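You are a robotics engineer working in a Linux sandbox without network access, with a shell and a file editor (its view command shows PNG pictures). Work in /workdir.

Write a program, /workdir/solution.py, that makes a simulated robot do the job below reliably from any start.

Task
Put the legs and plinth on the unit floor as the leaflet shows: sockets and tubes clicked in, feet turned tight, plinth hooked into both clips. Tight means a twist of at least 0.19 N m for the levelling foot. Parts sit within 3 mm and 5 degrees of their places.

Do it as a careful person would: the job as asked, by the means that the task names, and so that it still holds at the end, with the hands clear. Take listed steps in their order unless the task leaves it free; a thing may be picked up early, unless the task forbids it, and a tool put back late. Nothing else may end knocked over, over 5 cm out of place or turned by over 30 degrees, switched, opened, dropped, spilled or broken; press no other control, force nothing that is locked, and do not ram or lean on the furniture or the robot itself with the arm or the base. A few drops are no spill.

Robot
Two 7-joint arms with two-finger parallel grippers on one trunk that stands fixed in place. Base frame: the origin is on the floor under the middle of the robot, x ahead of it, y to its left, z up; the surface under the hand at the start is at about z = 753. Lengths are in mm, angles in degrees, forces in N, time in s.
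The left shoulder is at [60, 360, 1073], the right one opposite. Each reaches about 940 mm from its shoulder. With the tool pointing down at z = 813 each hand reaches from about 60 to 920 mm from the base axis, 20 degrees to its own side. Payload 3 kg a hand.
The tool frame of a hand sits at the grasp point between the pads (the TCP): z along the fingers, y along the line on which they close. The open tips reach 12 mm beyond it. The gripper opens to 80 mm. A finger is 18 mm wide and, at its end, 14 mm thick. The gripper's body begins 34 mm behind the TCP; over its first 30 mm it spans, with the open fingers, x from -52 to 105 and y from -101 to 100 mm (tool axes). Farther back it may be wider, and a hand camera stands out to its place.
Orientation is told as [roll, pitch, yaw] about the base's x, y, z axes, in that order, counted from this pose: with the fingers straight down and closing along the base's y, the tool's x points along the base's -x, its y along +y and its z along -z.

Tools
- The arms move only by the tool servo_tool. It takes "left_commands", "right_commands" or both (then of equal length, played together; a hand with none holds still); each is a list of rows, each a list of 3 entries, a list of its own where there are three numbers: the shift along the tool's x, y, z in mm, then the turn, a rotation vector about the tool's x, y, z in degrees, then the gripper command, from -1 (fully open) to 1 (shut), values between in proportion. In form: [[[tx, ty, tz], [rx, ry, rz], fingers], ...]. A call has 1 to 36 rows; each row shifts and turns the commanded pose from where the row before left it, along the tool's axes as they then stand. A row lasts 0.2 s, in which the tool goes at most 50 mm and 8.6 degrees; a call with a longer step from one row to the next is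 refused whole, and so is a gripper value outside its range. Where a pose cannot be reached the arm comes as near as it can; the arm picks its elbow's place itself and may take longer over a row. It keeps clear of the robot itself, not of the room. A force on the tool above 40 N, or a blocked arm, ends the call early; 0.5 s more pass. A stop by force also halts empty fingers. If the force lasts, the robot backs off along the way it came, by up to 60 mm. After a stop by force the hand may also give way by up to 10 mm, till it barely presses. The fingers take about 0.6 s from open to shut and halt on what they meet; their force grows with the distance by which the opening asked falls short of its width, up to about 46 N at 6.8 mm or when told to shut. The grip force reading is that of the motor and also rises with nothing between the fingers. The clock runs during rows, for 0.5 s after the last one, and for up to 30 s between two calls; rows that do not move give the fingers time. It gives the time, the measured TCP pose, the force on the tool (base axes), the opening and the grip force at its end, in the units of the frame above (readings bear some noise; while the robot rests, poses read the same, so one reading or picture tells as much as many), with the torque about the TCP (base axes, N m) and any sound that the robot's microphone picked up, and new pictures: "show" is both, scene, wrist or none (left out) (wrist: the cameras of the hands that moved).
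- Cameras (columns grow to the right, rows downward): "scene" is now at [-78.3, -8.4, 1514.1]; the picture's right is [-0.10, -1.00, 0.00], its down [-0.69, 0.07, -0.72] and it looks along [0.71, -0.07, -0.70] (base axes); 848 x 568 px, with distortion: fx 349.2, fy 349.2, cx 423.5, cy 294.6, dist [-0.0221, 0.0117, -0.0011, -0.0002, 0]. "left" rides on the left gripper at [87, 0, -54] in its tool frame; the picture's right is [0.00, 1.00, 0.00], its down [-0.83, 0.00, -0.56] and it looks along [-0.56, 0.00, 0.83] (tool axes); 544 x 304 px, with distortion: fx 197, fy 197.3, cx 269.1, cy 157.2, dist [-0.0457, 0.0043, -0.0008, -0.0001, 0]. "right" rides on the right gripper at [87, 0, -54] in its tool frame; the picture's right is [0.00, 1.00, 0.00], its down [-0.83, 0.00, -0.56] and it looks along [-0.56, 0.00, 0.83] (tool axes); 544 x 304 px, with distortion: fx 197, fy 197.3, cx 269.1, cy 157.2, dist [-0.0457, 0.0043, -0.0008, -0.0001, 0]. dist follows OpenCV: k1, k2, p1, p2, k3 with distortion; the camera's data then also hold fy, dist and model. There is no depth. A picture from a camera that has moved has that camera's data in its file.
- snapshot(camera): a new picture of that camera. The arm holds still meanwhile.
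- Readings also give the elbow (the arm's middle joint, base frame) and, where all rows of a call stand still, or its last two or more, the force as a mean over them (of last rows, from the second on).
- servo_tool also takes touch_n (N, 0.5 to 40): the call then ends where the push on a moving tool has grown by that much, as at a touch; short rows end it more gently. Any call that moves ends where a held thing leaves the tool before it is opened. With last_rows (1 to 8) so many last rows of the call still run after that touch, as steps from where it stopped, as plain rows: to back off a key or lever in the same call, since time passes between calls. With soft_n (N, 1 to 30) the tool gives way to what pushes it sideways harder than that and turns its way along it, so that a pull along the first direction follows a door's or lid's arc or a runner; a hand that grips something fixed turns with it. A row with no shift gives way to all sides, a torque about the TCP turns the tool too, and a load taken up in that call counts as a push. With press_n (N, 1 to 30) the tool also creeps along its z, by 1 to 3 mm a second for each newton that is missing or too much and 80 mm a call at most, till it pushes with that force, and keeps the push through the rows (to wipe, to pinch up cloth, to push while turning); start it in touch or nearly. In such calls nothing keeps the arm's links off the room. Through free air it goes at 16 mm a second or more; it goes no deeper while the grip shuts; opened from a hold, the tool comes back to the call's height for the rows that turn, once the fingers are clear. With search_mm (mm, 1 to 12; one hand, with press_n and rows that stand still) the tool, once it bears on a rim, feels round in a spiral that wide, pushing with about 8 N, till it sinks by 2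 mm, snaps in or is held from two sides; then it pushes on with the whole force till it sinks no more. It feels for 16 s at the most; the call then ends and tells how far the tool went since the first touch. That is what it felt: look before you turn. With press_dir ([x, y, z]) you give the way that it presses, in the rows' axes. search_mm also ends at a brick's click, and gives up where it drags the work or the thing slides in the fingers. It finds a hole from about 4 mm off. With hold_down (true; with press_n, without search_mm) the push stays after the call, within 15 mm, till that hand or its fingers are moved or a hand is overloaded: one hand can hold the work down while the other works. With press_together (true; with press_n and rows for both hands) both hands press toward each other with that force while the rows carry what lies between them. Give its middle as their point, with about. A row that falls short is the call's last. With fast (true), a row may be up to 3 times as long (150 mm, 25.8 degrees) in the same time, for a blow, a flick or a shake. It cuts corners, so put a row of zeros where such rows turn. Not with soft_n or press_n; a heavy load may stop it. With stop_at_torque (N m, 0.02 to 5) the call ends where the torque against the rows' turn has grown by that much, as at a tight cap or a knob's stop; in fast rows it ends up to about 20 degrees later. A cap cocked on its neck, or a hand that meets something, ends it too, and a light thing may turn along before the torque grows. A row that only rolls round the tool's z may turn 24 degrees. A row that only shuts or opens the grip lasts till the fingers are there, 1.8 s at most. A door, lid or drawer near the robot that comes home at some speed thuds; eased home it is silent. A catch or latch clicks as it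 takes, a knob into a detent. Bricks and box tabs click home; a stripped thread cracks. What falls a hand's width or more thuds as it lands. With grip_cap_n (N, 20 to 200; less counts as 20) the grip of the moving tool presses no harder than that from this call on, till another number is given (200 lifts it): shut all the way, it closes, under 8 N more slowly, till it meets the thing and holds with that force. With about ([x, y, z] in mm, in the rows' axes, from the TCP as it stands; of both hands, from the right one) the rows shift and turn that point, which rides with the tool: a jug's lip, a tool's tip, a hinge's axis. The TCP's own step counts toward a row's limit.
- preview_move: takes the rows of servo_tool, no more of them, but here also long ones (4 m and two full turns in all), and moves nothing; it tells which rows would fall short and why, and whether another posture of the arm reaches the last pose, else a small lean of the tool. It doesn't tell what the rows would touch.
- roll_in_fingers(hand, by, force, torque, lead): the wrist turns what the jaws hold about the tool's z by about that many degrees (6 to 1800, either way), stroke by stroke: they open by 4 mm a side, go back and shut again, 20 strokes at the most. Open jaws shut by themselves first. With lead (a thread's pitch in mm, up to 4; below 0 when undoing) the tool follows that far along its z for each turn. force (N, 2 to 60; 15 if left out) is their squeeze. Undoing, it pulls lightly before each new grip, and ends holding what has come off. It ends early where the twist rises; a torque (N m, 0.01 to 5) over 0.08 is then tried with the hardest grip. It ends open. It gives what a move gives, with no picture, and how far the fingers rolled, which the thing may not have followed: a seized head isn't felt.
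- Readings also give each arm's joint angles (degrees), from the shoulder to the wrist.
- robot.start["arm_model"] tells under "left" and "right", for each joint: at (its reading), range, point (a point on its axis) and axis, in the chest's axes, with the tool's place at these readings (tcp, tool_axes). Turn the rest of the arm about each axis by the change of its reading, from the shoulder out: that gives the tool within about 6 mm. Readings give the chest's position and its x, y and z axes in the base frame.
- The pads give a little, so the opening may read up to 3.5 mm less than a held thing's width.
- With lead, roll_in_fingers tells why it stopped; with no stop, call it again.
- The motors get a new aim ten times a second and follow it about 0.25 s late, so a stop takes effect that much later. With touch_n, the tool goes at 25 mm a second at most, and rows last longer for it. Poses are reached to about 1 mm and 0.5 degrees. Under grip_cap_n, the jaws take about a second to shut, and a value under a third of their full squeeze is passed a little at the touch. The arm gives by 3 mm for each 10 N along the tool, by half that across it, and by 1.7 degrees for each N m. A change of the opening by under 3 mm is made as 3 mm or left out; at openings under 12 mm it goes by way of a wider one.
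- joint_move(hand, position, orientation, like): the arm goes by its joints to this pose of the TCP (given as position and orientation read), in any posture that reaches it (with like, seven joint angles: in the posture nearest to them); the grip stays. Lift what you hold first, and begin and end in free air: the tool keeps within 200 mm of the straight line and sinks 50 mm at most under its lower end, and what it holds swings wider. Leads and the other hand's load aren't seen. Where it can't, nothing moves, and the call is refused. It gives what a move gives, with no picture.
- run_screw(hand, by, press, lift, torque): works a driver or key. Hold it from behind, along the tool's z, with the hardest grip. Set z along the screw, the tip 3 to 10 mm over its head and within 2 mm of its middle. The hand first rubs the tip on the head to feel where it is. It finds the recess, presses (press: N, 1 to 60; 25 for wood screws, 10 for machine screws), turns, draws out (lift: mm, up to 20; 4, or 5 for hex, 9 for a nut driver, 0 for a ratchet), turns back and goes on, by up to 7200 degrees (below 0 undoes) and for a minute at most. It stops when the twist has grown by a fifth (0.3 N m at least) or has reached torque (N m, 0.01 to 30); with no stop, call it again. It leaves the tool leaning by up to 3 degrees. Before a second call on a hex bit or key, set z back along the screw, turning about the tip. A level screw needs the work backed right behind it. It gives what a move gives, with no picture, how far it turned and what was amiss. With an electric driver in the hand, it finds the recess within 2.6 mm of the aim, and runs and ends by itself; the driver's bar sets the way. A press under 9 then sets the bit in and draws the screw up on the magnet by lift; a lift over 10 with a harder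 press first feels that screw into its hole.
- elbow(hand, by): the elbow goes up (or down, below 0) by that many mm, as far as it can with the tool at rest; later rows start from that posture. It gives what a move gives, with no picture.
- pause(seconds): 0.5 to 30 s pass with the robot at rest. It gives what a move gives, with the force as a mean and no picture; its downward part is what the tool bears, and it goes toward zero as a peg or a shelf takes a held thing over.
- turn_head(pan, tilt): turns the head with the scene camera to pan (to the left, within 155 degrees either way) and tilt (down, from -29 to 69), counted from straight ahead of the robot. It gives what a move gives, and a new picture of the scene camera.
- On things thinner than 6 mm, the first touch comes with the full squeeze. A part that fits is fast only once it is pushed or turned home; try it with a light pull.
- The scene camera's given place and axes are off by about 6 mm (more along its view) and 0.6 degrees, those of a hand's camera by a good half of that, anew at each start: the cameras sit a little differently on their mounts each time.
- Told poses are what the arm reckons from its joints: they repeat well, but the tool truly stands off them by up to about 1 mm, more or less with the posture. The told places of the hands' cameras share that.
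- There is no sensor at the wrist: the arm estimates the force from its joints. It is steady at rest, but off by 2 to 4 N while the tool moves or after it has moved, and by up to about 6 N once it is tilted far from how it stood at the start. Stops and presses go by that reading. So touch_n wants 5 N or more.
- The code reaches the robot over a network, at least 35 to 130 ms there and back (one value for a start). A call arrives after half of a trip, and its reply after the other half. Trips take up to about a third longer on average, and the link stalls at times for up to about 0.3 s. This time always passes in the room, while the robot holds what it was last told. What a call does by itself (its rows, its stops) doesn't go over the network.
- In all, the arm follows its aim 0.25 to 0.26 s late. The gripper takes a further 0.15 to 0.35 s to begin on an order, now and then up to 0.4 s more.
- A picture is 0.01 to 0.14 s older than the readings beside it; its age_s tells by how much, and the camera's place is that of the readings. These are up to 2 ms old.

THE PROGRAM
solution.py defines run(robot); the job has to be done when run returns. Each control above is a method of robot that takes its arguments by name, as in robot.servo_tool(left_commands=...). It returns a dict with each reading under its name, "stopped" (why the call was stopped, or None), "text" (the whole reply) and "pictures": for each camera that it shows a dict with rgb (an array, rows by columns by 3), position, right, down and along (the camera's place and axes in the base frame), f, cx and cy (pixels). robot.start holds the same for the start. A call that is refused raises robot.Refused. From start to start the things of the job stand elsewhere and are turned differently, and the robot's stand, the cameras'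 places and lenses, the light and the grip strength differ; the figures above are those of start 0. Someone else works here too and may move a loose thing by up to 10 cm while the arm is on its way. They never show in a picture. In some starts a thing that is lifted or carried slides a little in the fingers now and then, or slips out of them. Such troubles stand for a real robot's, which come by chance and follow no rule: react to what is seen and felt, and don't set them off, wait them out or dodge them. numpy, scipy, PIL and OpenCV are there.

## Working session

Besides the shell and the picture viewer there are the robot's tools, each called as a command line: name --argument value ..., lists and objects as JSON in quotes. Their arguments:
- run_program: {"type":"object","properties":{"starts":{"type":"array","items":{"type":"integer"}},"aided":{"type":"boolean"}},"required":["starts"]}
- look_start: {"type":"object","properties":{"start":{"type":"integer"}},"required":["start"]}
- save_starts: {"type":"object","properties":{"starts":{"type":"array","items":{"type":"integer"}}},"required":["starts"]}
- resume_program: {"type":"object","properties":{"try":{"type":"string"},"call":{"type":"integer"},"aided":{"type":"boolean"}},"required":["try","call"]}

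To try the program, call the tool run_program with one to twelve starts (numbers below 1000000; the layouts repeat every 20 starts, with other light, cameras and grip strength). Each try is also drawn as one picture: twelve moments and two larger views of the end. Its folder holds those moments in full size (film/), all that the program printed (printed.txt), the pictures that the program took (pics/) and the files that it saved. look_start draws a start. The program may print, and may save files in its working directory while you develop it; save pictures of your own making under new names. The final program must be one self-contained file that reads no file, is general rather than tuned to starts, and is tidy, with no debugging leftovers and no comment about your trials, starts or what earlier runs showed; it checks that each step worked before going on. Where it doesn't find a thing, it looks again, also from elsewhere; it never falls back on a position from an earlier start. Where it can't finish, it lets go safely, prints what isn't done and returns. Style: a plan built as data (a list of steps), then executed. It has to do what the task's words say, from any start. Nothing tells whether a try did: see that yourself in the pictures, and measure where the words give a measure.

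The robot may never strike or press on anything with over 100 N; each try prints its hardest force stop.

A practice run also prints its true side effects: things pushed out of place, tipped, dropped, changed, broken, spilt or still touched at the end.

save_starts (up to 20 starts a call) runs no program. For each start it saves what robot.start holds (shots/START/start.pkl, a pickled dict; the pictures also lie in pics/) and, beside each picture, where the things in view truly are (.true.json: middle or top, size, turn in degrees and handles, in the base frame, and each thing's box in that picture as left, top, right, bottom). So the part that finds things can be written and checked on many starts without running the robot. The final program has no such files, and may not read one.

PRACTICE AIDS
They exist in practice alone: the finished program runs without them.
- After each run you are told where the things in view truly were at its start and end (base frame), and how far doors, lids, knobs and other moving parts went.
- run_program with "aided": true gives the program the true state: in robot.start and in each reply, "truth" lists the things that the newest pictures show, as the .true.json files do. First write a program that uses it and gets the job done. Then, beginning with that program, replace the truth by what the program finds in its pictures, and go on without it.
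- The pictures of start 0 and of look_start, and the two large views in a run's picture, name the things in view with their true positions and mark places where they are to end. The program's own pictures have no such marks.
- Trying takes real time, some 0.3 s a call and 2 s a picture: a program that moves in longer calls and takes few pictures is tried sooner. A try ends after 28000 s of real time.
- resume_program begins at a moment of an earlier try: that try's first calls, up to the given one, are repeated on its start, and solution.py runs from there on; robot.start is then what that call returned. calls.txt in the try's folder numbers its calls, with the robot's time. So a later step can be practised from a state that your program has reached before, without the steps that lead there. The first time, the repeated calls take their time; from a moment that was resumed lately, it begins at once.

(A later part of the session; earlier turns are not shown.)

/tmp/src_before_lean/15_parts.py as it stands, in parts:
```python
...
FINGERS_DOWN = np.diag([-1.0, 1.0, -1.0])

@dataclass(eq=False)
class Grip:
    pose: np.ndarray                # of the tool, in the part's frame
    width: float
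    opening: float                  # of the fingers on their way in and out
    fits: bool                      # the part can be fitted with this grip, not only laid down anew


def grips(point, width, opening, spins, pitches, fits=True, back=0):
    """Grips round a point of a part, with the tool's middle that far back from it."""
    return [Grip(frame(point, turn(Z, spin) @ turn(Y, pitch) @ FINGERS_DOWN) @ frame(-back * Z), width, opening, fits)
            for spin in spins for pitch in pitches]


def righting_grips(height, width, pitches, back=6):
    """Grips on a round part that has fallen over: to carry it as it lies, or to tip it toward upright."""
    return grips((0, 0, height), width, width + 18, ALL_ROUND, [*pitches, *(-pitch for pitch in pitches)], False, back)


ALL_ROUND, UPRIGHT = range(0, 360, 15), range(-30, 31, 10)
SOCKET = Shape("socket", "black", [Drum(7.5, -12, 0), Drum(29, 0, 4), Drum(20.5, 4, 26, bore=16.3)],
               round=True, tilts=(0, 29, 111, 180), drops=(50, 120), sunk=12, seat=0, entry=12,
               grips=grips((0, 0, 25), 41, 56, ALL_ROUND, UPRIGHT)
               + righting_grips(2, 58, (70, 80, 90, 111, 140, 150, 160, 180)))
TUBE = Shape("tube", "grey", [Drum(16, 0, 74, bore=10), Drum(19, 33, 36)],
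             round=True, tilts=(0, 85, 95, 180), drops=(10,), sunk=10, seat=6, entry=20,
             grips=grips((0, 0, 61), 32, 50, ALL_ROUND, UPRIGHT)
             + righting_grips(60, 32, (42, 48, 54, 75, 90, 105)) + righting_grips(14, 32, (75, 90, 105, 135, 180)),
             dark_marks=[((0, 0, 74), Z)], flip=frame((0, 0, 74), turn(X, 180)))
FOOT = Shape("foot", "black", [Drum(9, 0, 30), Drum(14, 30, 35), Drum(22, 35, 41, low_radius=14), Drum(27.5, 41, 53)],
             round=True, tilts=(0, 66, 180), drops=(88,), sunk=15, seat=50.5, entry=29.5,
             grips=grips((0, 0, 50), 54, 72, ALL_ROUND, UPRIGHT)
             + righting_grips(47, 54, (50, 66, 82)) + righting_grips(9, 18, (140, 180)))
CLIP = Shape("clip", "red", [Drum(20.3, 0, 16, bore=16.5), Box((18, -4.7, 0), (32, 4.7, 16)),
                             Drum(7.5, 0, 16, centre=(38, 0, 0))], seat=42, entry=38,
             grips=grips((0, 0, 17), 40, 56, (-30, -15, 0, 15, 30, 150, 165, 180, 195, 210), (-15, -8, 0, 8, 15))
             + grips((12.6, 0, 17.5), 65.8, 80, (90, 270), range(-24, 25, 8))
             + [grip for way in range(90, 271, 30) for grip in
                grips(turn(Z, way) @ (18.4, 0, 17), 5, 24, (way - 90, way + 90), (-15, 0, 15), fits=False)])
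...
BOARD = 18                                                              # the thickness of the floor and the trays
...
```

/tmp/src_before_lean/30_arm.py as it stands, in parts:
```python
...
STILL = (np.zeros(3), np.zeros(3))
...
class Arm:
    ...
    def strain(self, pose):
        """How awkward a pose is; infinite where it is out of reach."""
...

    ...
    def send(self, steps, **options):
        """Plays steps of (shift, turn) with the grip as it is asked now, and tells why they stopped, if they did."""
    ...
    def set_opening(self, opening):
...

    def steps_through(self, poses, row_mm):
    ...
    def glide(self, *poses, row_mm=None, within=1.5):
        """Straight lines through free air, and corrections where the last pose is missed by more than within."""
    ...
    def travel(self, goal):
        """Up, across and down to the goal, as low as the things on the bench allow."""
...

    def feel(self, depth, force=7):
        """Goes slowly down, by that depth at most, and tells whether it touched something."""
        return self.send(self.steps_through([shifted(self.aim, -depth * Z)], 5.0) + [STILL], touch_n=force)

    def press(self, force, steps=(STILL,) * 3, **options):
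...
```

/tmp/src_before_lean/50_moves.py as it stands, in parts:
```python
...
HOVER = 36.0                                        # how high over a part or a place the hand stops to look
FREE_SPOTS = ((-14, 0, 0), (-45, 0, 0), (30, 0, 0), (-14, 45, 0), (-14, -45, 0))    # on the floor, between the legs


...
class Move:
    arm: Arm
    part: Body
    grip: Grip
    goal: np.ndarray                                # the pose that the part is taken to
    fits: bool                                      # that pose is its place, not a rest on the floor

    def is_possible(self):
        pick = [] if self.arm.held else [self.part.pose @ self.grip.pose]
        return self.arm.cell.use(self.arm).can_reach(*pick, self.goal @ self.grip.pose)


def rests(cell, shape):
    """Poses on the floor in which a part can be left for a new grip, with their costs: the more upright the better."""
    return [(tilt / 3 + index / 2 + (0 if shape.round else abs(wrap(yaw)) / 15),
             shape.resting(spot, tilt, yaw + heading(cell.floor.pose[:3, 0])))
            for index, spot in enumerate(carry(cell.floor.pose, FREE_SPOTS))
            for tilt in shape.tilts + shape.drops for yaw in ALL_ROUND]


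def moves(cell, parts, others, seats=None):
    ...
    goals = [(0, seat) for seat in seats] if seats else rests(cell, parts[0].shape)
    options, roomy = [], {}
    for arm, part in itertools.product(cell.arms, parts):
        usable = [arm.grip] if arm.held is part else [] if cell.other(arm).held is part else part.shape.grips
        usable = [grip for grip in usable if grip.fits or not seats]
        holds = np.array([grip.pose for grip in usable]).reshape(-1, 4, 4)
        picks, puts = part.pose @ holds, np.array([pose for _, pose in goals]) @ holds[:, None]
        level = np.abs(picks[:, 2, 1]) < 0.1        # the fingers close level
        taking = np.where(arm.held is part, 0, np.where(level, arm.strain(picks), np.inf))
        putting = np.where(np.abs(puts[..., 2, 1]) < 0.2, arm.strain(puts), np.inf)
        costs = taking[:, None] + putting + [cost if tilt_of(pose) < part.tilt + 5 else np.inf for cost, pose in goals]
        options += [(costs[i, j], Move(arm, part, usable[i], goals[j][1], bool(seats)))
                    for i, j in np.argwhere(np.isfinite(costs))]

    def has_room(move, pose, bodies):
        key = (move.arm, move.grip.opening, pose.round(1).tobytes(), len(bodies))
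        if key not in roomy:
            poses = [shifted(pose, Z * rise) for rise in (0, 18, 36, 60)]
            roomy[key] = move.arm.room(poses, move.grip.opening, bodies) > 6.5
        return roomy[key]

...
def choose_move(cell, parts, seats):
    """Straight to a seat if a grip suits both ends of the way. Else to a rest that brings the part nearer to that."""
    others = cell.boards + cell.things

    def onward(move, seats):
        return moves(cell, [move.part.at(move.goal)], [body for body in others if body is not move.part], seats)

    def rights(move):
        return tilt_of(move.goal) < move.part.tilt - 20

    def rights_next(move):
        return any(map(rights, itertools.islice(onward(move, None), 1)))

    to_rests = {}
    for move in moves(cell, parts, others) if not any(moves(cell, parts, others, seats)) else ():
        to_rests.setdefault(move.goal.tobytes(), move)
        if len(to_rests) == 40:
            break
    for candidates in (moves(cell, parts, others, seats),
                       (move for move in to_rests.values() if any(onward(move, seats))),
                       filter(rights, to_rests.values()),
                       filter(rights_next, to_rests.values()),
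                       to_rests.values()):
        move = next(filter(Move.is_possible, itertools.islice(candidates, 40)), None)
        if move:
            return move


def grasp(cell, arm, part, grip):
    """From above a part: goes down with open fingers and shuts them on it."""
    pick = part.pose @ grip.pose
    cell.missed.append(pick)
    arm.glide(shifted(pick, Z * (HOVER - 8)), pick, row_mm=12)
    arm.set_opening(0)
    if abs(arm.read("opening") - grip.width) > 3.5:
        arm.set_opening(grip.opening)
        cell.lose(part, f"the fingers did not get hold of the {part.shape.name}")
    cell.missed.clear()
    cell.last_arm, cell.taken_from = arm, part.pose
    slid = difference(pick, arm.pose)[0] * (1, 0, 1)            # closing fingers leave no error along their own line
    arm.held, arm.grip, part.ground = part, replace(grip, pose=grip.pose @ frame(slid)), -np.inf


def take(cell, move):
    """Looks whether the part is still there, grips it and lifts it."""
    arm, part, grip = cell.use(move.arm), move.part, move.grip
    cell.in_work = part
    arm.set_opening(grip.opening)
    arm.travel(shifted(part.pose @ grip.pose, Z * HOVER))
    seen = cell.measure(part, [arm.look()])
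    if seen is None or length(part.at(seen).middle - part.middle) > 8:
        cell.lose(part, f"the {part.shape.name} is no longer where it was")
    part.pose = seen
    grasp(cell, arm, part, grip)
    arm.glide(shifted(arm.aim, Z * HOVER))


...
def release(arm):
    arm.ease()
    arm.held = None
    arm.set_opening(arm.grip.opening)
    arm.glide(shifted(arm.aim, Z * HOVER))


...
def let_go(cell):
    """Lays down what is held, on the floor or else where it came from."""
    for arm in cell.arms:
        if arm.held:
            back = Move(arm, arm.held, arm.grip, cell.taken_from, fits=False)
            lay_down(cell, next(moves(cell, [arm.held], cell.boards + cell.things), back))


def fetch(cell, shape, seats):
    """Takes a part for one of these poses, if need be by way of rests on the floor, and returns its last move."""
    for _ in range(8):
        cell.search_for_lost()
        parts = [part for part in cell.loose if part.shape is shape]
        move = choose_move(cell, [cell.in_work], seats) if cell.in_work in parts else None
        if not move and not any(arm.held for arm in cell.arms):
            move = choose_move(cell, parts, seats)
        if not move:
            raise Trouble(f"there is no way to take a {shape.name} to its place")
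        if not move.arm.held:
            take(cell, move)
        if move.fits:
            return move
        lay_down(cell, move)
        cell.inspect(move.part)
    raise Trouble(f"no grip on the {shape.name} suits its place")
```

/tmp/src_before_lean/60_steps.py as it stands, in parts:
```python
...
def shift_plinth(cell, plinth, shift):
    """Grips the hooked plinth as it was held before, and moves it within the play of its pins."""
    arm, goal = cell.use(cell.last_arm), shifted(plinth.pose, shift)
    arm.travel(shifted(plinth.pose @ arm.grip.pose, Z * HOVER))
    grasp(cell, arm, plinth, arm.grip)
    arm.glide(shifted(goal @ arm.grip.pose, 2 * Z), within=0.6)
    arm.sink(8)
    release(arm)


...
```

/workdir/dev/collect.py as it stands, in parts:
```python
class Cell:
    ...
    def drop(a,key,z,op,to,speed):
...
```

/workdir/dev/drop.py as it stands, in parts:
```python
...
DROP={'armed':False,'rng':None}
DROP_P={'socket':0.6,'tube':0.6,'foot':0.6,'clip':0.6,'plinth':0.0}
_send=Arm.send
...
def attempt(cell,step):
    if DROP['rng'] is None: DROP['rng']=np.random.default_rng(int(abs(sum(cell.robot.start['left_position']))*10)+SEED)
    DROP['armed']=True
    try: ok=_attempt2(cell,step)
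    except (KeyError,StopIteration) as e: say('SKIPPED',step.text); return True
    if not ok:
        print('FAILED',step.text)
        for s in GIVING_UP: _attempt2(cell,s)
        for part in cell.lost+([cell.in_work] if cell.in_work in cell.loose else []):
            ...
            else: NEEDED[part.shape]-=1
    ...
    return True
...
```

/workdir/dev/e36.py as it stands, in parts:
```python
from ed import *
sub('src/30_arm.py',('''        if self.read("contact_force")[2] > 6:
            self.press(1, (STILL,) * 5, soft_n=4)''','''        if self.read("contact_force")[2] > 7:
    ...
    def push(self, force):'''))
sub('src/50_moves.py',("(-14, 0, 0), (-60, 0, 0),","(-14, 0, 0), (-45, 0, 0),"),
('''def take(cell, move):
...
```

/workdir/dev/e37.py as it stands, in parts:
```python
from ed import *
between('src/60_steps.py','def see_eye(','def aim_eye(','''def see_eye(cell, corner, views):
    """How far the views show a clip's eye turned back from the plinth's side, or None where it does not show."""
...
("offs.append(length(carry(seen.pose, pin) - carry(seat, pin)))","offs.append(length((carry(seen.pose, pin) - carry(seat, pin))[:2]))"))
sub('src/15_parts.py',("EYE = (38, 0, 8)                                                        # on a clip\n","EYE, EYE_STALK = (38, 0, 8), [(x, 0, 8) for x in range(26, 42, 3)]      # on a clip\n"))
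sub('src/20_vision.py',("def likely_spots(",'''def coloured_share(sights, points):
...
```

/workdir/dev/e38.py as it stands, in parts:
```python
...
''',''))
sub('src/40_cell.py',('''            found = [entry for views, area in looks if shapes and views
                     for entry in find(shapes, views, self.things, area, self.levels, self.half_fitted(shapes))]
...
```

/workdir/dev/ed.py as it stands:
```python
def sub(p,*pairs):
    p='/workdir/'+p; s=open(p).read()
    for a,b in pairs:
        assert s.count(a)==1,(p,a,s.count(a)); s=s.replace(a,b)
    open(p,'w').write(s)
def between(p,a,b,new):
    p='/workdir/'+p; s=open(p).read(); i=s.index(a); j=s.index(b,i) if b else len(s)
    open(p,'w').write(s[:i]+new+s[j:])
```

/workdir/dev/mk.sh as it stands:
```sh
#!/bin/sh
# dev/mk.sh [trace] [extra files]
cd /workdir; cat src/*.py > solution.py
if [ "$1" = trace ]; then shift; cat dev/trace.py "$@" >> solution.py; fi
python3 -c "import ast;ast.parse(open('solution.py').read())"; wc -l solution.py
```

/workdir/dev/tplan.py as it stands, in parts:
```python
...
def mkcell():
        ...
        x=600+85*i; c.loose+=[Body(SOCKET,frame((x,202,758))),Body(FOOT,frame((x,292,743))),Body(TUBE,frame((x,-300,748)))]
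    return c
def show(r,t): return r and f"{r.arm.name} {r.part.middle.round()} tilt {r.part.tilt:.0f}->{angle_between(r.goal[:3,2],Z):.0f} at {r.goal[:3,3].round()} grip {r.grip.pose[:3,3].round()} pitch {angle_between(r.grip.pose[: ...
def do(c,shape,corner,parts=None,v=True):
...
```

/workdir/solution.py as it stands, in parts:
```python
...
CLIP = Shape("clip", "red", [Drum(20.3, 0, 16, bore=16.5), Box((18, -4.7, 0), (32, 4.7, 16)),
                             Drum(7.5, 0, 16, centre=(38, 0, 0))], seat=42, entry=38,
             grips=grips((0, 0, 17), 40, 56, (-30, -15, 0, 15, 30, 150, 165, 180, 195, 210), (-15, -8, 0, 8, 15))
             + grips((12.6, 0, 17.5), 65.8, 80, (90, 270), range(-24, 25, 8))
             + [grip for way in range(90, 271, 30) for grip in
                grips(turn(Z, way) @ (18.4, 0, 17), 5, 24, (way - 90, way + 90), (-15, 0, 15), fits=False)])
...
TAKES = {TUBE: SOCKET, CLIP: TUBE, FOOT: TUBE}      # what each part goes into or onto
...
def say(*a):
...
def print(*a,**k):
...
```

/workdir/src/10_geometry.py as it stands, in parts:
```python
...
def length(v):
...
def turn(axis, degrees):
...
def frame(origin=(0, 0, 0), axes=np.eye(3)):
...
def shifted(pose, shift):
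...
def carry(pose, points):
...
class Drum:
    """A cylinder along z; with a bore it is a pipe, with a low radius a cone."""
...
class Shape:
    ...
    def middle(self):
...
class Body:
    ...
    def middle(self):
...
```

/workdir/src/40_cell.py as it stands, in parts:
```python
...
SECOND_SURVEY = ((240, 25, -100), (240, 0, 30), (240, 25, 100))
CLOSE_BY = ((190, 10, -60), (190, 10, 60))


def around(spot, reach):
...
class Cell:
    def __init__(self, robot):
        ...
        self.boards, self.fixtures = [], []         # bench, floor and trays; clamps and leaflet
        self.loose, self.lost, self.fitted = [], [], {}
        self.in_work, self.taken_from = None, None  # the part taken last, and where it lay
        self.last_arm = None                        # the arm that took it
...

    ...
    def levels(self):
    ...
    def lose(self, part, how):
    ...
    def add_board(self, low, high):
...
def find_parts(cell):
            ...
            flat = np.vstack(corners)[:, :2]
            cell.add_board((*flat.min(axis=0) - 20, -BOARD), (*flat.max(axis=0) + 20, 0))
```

```bash
cd /workdir/dev && cat > e39.py <<'EOF'
from ed import *
between('src/15_parts.py','@dataclass(eq=False)\nclass Grip','CLIP = Shape','''@dataclass(eq=False)
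class Grip:
    pose: np.ndarray                # of the tool, in the part's frame
    width: float
    opening: float                  # of the fingers on their way in and out
    fits: bool                      # the part can be fitted with this grip, not only laid down anew
    back: float                     # how far the tool's middle stays back from the part's axis: the less the surer


def grips(point, width, opening, spins, pitches, fits=True, back=0, rolls=(0,)):
    return [Grip(frame(point, turn(Z, spin) @ turn(Y, pitch) @ turn(X, roll) @ FINGERS_DOWN) @ frame(-back * Z),
                 width, opening, fits, back) for spin, pitch, roll in itertools.product(spins, pitches, rolls)]


def fallen_grips(height, width, pitches, backs=(6, 13)):
    """Grips across a round part that has fallen over: to carry it as it lies, or to tip it toward upright."""
    return [grip for back in backs for sign in (1, -1) for grip in
            grips((0, 0, height), width, width + 16, ALL_ROUND, np.multiply(sign, pitches), False, back)]


ALL_ROUND, UPRIGHT = range(0, 360, 15), range(-30, 31, 10)
SOCKET = Shape("socket", "black", [Drum(7.5, -12, 0), Drum(29, 0, 4), Drum(20.5, 4, 26, bore=16.3)],
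               round=True, tilts=(0, 29, 111, 180), drops=(50, 120), sunk=12, seat=0, entry=12,
               grips=grips((0, 0, 25), 41, 56, ALL_ROUND, UPRIGHT)
               + fallen_grips(20, 41, (15, 30, 45, 60, 90, 111)) + fallen_grips(-8, 15, (165, 180), [7])
               + fallen_grips(2, 58, (70, 80, 90, 111, 140, 150, 160, 180)))
TUBE = Shape("tube", "grey", [Drum(16, 0, 74, bore=10), Drum(19, 33, 36)],
             round=True, tilts=(0, 85, 95, 180), drops=(10,), sunk=10, seat=6, entry=20,
             grips=grips((0, 0, 61), 32, 50, ALL_ROUND, UPRIGHT)
             + fallen_grips(60, 32, (42, 48, 54, 65, 75, 90, 105, 120))
             + fallen_grips(14, 32, (60, 75, 90, 105, 120, 135, 180))
             + grips((0, 0, 37), 74, 80, ALL_ROUND, [0], False, 10, rolls=(90, -90)),
             dark_marks=[((0, 0, 74), Z)], flip=frame((0, 0, 74), turn(X, 180)))
FOOT = Shape("foot", "black", [Drum(9, 0, 30), Drum(14, 30, 35), Drum(22, 35, 41, low_radius=14), Drum(27.5, 41, 53)],
             round=True, tilts=(0, 66, 180), drops=(88,), sunk=15, seat=50.5, entry=29.5,
             grips=grips((0, 0, 50), 54, 72, ALL_ROUND, UPRIGHT)
             + fallen_grips(47, 54, (35, 50, 66, 82, 100)) + fallen_grips(9, 18, (140, 180), [6]))
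''')
sub('src/50_moves.py',('''        taking = np.where(arm.held is part, 0, np.where(level, arm.strain(picks), np.inf))
''','''        taking = np.where(level, arm.strain(picks) + [grip.back / 2 for grip in usable], np.inf)
        taking = np.where(arm.held is part, 0, taking)
'''),
('''FREE_SPOTS = ((-14, 0, 0), (-45, 0, 0), (30, 0, 0), (-14, 45, 0), (-14, -45, 0))    # on the floor, between the legs
''','''FREE_SPOTS = [(x, y, 0) for x, y in ((-14, 0), (-45, 0), (30, 0), (-14, 45), (-14, -45), (-105, 0))]   # on the floor
'''))
EOF
python3 e39.py; export OMP_NUM_THREADS=1; (python3 trec2.py 1 60 tube > /tmp/a.txt &  python3 trec2.py 1 60 socket > /tmp/b.txt; wait); cat /tmp/a.txt /tmp/b.txt
```

```text
1 tube 2 [ 544. -115.  740.] 95 85 ->  X 1s
5 tube 2 [ 877. -228.  740.] 85 -170 ->  X 1s
9 tube 3 [ 899. -219.  740.] 95 76 ->  X 1s
13 tube 0 [ 790. -231.  740.] 95 174 ->  X 1s
15 tube 0 [ 838. -232.  740.] 95 -168 ->  X 1s
17 tube 3 [ 830. -126.  758.] 95 110 ->  X 1s
20 tube 2 [ 669. -158.  758.] 95 -117 ->  X 1s
25 tube 0 [ 766. -241.  740.] 85 -1 ->  X 1s
33 tube 3 [ 888. -216.  740.] 85 -141 ->  X 1s
38 tube 2 [ 798. -233.  740.] 85 -171 ->  X 1s
43 tube 0 [ 840. -234.  740.] 95 -173 ->  X 1s
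47 tube 2 [ 795. -237.  740.] 85 -174 ->  X 1s
49 tube 3 [841.   5. 758.] 95 89 ->  X 1s
50 tube 3 [ 819. -100.  758.] 95 0 ->  X 1s
55 tube 3 [838.  59. 758.] 85 -61 ->  X 1s
57 tube 2 [ 790. -230.  740.] 95 1 ->  X 1s
58 tube 2 [ 803. -235.  740.] 95 -166 ->  X 1s
59 tube 1 [ 660. -237.  740.] 95 165 ->  X 1s
tube {('gap', True): 15, ('gap', False): 13, ('top', True): 27, ('top', False): 5}
22 socket 0 [672. 109. 740.] 111 75 ->  X 1s
socket {('gap', True): 27, ('top', True): 32, ('gap', False): 1}
```

```bash
cd /workdir/dev && cat > e40.py <<'EOF'
from ed import *
sub('src/50_moves.py',('''def rests(cell, shape):''','''def above(tool, rise):
    """The tool's pose raised in the plane between its fingers, so that they pass clear of what is between them."""
    closing = tool[:3, 1]
    return shifted(tool, rise * (Z - closing[2] * closing))


def rests(cell, shape):'''),
('poses = [shifted(pose, Z * rise) for rise in (0, 18, 36, 60)]','poses = [above(pose, rise) for rise in (0, 18, 36, 60)]'),
('''    arm.glide(shifted(pick, Z * (HOVER - 8)), pick, row_mm=12)
    arm.set_opening(0)
''','''    arm.glide(above(pick, HOVER - 8), within=0.6)
    if arm.creep(pick, 12) and length((arm.pose - pick)[:3, 3]) > 4:
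        cell.lose(part, f"the fingers met something on their way to the {part.shape.name}")
    arm.set_opening(0)
'''),
('arm.travel(shifted(part.pose @ grip.pose, Z * HOVER))','arm.travel(above(part.pose @ grip.pose, HOVER))'),
('''    arm.set_opening(arm.grip.opening)
    arm.glide(shifted(arm.aim, Z * HOVER))
''','''    arm.set_opening(arm.grip.opening)
    arm.glide(above(arm.aim, HOVER))
'''))
sub('src/30_arm.py',('''    def feel(self, depth, force=7):
        """Goes slowly down, by that depth at most, and tells whether it touched something."""
        return self.send(self.steps_through([shifted(self.aim, -depth * Z)], 5.0) + [STILL], touch_n=force)
''','''    def creep(self, goal, force):
        """Goes slowly to the goal, and tells whether a touch of that force stopped it."""
        return self.send(self.steps_through([goal], 5.0) + [STILL], touch_n=force)

    def feel(self, depth, force=7):
        return self.creep(shifted(self.aim, -depth * Z), force)
'''))
sub('src/60_steps.py',('arm.travel(shifted(plinth.pose @ arm.grip.pose, Z * HOVER))','arm.travel(above(plinth.pose @ arm.grip.pose, HOVER))'))
EOF
python3 e40.py; export OMP_NUM_THREADS=1; (python3 trec2.py 1 100 tube > /tmp/a.txt &  python3 trec2.py 1 60 foot > /tmp/b.txt; wait); cat /tmp/a.txt /tmp/b.txt
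```

```text
7 tube 3 [892. -31. 740.] 85 86 ->  X 1s
9 tube 2 [ 877. -228.  740.] 85 -170 ->  X 1s
13 tube 3 [ 899. -219.  740.] 95 76 ->  X 1s
25 tube 3 [ 860. -155.  758.] 85 -151 ->  X 1s
27 tube 3 [ 869. -231.  740.] 85 -160 ->  X 1s
36 tube 3 [ 896. -216.  740.] 95 81 ->  X 1s
56 tube 0 [ 766. -241.  740.] 95 -1 ->  X 1s
62 tube 3 [ 888. -216.  740.] 95 -141 ->  X 1s
68 tube 0 [ 677. -364.  758.] 95 -135 ->  X 1s
72 tube 3 [ 892. -185.  740.] 85 -101 ->  X 1s
75 tube 1 [ 774. -238.  740.] 85 177 ->  X 1s
80 tube 2 [ 771. -232.  740.] 85 12 ->  X 1s
81 tube 3 [ 894. -238.  740.] 85 -14 ->  X 1s
tube {('gap', True): 25, ('top', True): 62, ('gap', False): 11, ('top', False): 2}
0 foot 1 [618. 119. 740.] 180 13 ->  180[18] 88[18] X 6s
1 foot 2 [659. 124. 740.] 180 180 ->  180[18] 180[18] 180[18] 180[18] 180[18] 180[18] 180[18] L 36s
2 foot 3 [899. 133. 740.] 66 -124 ->  X 0s
4 foot 3 [854. 115. 740.] 66 41 ->  X 0s
10 foot 3 [889.  36. 740.] 66 -81 ->  X 0s
13 foot 3 [861.  78. 758.] 66 -22 ->  X 0s
14 foot 0 [658. 121. 740.] 180 0 ->  180[18] 88[18] X 4s
15 foot 1 [ 542. -212.  740.] 180 13 ->  88[18] X 2s
16 foot 3 [780. 119. 740.] 180 -4 ->  88[18] X 2s
19 foot 2 [632. 119. 740.] 180 180 ->  180[18] 180[18] 180[18] 180[18] 180[18] 180[18] 180[18] L 37s
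21 foot 0 [667. 120. 740.] 180 0 ->  180[18] 88[18] X 6s
24 foot 0 [ 726. -112.  758.] 180 0 ->  88[18] X 2s
25 foot 1 [ 666. -228.  740.] 66 -170 ->  X 0s
27 foot 1 [609. -78. 758.] 180 -5 ->  88[18] X 2s
28 foot 0 [728.   4. 758.] 66 -58 ->  X 0s
30 foot 3 [832. 188. 758.] 180 -4 ->  88[18] X 2s
31 foot 3 [816. 121. 740.] 66 7 ->  X 0s
37 foot 2 [629. 117. 740.] 180 180 ->  180[18] 180[18] 180[18] 180[18] 180[18] 180[18] 180[18] L 38s
40 foot 0 [673.  43. 758.] 66 117 ->  X 0s
41 foot 0 [733. -27. 758.] 180 -4 ->  88[18] X 2s
42 foot 1 [617. -62. 758.] 180 4 ->  88[18] X 2s
45 foot 3 [868. 320. 758.] 66 175 ->  66[54] 66[54] 66[54] 66[54] 66[54] 66[54] 66[54] L 74s
46 foot 2 [777.  74. 758.] 66 -170 ->  X 1s
47 foot 3 [774. 114. 740.] 66 23 ->  X 0s
48 foot 3 [841. 209. 758.] 180 9 ->  88[18] X 2s
51 foot 3 [785. 113. 740.] 66 28 ->  X 0s
55 foot 0 [ 762. -112.  758.] 66 48 ->  X 0s
56 foot 3 [877. 179. 758.] 66 93 ->  X 0s
57 foot 3 [853. 112. 740.] 66 151 ->  X 0s
58 foot 1 [690.  63. 758.] 66 -86 ->  X 0s
foot {('gap', False): 16, ('top', True): 17, ('gap', True): 13, ('top', False): 14}
```

```bash
cd /workdir/dev && cat > e41.py <<'EOF'
from ed import *
sub('src/50_moves.py',('''FREE_SPOTS = [(x, y, 0) for x, y in ((-14, 0), (-45, 0), (30, 0), (-14, 45), (-14, -45), (-105, 0))]   # on the floor
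''',''),
('''    """Poses on the floor in which a part can be left for a new grip, with their costs: the more upright the better."""''',
 '''    """Poses in which a part can be left for a new grip, with their costs: the more upright the better."""'''),
('for index, spot in enumerate(carry(cell.floor.pose, FREE_SPOTS))','for index, spot in enumerate(cell.free_spots)'),
('not a rest on the floor','not a rest'),
('"""Lays down what is held, on the floor or else where it came from."""','"""Lays down what is held, at a rest or else where it came from."""'),
('if need be by way of rests on the floor, and','if need be by way of rests, and'),
('''        move = choose_move(cell, [cell.in_work], seats) if cell.in_work in parts else None
        if not move and not any(arm.held for arm in cell.arms):
            move = choose_move(cell, parts, seats)
''','''        choices = [[part] for part in parts if part is cell.in_work]
        if not any(arm.held for arm in cell.arms):      # fallen parts go first, while there is still room round them
            choices += [[part] for part in parts if part.tilt > 10 and part is not cell.in_work] + [parts]
        move = next(filter(None, (choose_move(cell, choice, seats) for choice in choices)), None)
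'''))
sub('src/40_cell.py',('''CLOSE_BY = ((190, 10, -60), (190, 10, 60))
''','''CLOSE_BY = ((190, 10, -60), (190, 10, 60))
BETWEEN_LEGS = ((-14, 0, 0), (-45, 0, 0), (30, 0, 0), (-14, 45, 0), (-14, -45, 0))
'''),
('''        self.loose, self.lost, self.fitted = [], [], {}
''','''        self.free_spots = []                        # where a part can be laid down for a new grip
        self.loose, self.lost, self.fitted = [], [], {}
'''),
('''            cell.add_board((*flat.min(axis=0) - 20, -BOARD), (*flat.max(axis=0) + 20, 0))
''','''            cell.add_board((*flat.min(axis=0) - 20, -BOARD), (*flat.max(axis=0) + 20, 0))
    sockets = np.array(sorted((*part.middle[:2], cell.levels[0]) for part in cell.loose if part.shape is SOCKET))
    cell.free_spots = [*carry(cell.floor.pose, BETWEEN_LEGS), *(sockets[1:] + sockets[:-1]) / 2]
'''))
sub('dev/tplan.py',('''    return c
def show''','''    c.free_spots=[*carry(c.floor.pose,BETWEEN_LEGS),*(np.array([x,202,758.]) for x in(642.5,727.5,812.5))]
    return c
def show'''))
EOF
python3 e41.py; export OMP_NUM_THREADS=1; (python3 trec2.py 2 50 foot > /tmp/a.txt &  python3 trec2.py 1 50 foot > /tmp/b.txt; wait); cat /tmp/a.txt /tmp/b.txt
```

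```text
5 foot 1 [543.   6. 740.] 66 93 ->  X 1s
15 foot 0 [613. 126. 740.] 66 1 ->  X 1s
28 foot 3 [897. 176. 758.] 66 -78 ->  X 0s
34 foot 0 [640. 113. 740.] 66 -177 ->  X 1s
36 foot 0 [755. 121. 740.] 66 7 ->  X 1s
40 foot 0 [633. 123. 740.] 66 -12 ->  X 1s
45 foot 3 [798. 123. 740.] 180 180 ->  180[18] 180[18] 180[18] 180[18] 180[18] 180[18] 180[18] L 135s
foot {('top', True): 27, ('gap', True): 16, ('gap', False): 6, ('top', False): 1}
4 foot 3 [844. 125. 740.] 66 -25 ->  X 1s
18 foot 2 [632. 124. 740.] 180 180 ->  180[18] 180[18] 180[18] 180[18] 180[18] 180[18] 180[18] L 44s
25 foot 0 [639. 119. 740.] 66 169 ->  X 1s
27 foot 3 [782. 117. 740.] 180 180 ->  180[18] 180[18] 180[18] 180[18] 180[18] 180[18] 180[18] L 136s
31 foot 2 [632. 119. 740.] 180 180 ->  180[18] 180[18] 180[18] 180[18] 180[18] 180[18] 180[18] L 45s
36 foot 3 [817. 125. 740.] 180 180 ->  180[18] 180[18] 180[18] 180[18] 180[18] 180[18] 180[18] L 130s
37 foot 0 [ 728. -150.  758.] 66 45 ->  X 0s
38 foot 3 [888. 123. 740.] 66 -81 ->  X 0s
foot {('gap', True): 16, ('top', True): 26, ('gap', False): 7, ('top', False): 1}
```

```bash
cd /workdir/dev && cat > e42.py <<'EOF'
from ed import *
sub('src/50_moves.py',('''        to_rests.setdefault(move.goal.tobytes(), move)
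''','''        to_rests.setdefault(tuple(move.goal[:3, 2 * move.part.shape.round:].round(2).ravel()), move)
'''))
EOF
python3 e42.py; export OMP_NUM_THREADS=1; (python3 trec2.py 2 50 foot > /tmp/a.txt &  python3 trec2.py 1 50 foot > /tmp/b.txt; wait); cat /tmp/a.txt /tmp/b.txt; python3 tplan.py | cut -c1-150
```

```text
5 foot 1 [543.   6. 740.] 66 93 ->  X 0s
15 foot 0 [613. 126. 740.] 66 1 ->  X 0s
28 foot 3 [897. 176. 758.] 66 -78 ->  X 0s
34 foot 0 [640. 113. 740.] 66 -177 ->  X 1s
36 foot 0 [755. 121. 740.] 66 7 ->  X 0s
40 foot 0 [633. 123. 740.] 66 -12 ->  X 0s
foot {('top', True): 26, ('gap', True): 18, ('gap', False): 5, ('top', False): 1}
4 foot 3 [844. 125. 740.] 66 -25 ->  X 0s
22 foot 1 [637. 116. 740.] 66 175 ->  X 1s
24 foot 3 [780. 119. 740.] 66 26 ->  X 0s
28 foot 3 [830. 112. 740.] 66 17 ->  X 0s
31 foot 2 [707.  14. 758.] 66 89 ->  X 0s
35 foot 3 [802. 127. 740.] 66 -8 ->  X 0s
38 foot 3 [745.  78. 758.] 66 -91 ->  X 0s
44 foot 0 [728.   4. 758.] 66 -58 ->  X 1s
46 foot 2 [653. 116. 740.] 66 172 ->  X 1s
48 foot 3 [886. 329. 758.] 66 92 ->  X 0s
foot {('gap', True): 17, ('top', True): 23, ('gap', False): 6, ('top', False): 4}
socket front right True right [600. 202. 765.] tilt 0->0 at [ 792. -158.  758.] grip [ 0.  0. 25.] pitch 10 twist [1, 0] spare [55, 75] 0.0s
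socket back right True left [685. 202. 765.] tilt 0->0 at [ 620. -158.  758.] grip [ 0.  0. 25.] pitch 0 twist [1, 2] spare [157, 40] 0.0s
socket back left True left [770. 202. 765.] tilt 0->0 at [620.  38. 758.] grip [ 0.  0. 25.] pitch 0 twist [2, 0] spare [75, 155] 0.0s
socket front left True left [855. 202. 765.] tilt 0->0 at [792.  38. 758.] grip [ 0.  0. 25.] pitch 10 twist [4, 7] spare [24, 35] 0.0s
tube front right True right [ 600. -300.  785.] tilt 0->0 at [ 792. -158.  764.] grip [ 0.  0. 61.] pitch 0 twist [6, 0] spare [261, 47] 0.1s
tube back right True right [ 685. -300.  785.] tilt 0->0 at [ 620. -158.  764.] grip [ 0.  0. 61.] pitch 0 twist [5, 5] spare [177, 211] 0.1s
tube back left True right [ 770. -300.  785.] tilt 0->0 at [620.  38. 764.] grip [ 0.  0. 61.] pitch 0 twist [5, 5] spare [93, 119] 0.0s
tube front left True right [ 855. -300.  785.] tilt 0->0 at [792.  38. 764.] grip [ 0.  0. 61.] pitch 10 twist [5, -2] spare [41, 7] 0.0s
clip front left False right [ 832. -359.  766.] tilt 0->0 at [694. -63. 758.] grip [13.  0. 18.] pitch 0 twist [69, 100] spare [30, 89] 1.1s
clip front left True left [706. -60. 766.] tilt 0->0 at [792.  38. 800.] grip [ 0.  0. 17.] pitch 8 twist [-36, -30] spare [60, 30] 0.0s
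clip front right False right [ 631. -401.  766.] tilt 0->0 at [737. -60. 758.] grip [-16.  -9.  17.] pitch 15 twist [96, 90] spare [255, 81] 0.7s
clip front right True right [750. -60. 766.] tilt 0->0 at [ 792. -158.  800.] grip [ 0.  0. 17.] pitch 0 twist [24, -5] spare [60, 46] 0.0s
foot front right True right [600. 292. 770.] tilt 0->0 at [ 792. -158.  808.] grip [ 0.  0. 50.] pitch 20 twist [7, 1] spare [17, 112] 0.0s
foot back right True left [685. 292. 770.] tilt 0->0 at [ 620. -158.  808.] grip [ 0.  0. 50.] pitch 0 twist [-6, 2] spare [174, 45] 0.0s
foot back left True left [770. 292. 770.] tilt 0->0 at [620.  38. 808.] grip [ 0.  0. 50.] pitch 0 twist [-5, 0] spare [90, 161] 0.0s
foot front left True left [855. 292. 770.] tilt 0->0 at [792.  38. 808.] grip [ 0.  0. 50.] pitch 10 twist [-5, 7] spare [38, 42] 0.0s
plinth front True right [ 725. -451.  807.] tilt 0->0 at [851. -60. 758.] grip [  0. -62.  94.] pitch 30 twist [-14, -83] spare [279, 3] 0.0s
```

```bash
cd /workdir/dev && cat > e43.py <<'EOF'
from ed import *
sub('src/50_moves.py',('''        to_rests.setdefault(tuple(move.goal[:3, 2 * move.part.shape.round:].round(2).ravel()), move)
''','''        way_to_lie = move.goal[:, 2:] if move.part.shape.round else move.goal
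        to_rests.setdefault(tuple(way_to_lie.round(2).ravel()), move)
'''))
sub('dev/drop.py',('''    DROP['armed']=True
    try:''','''    sh={slip_on_clip:CLIP,start_foot:FOOT}.get(step.action) or (step.arguments[0] if step.action is click_in else None)
    if sh in TAKES and (TAKES[sh],step.arguments[-1]) not in cell.fitted: say('SKIPPED',step.text); return True
    DROP['armed']=sh is not None
    try:'''),
('''        print('FAILED',step.text)
''','''        print('FAILED',step.text); DROP['armed']=False
'''),("DROP_P={'socket':0.6,'tube':0.6,'foot':0.6,'clip':0.6,","DROP_P={'socket':0.6,'tube':0.9,'foot':0.7,'clip':0.3,"),('SEED=1','SEED=2'))
EOF
python3 e43.py; cd ..; dev/mk.sh; python3 dev/unused.py; awk 'length>120' solution.py; dev/mk.sh trace dev/drop.py; df -h /workdir | tail -1
```

```text
1609 solution.py
['run']
undefined {'trouble'}
1723 solution.py
/dev/vda        252G  6.1G   76G   8% /
```

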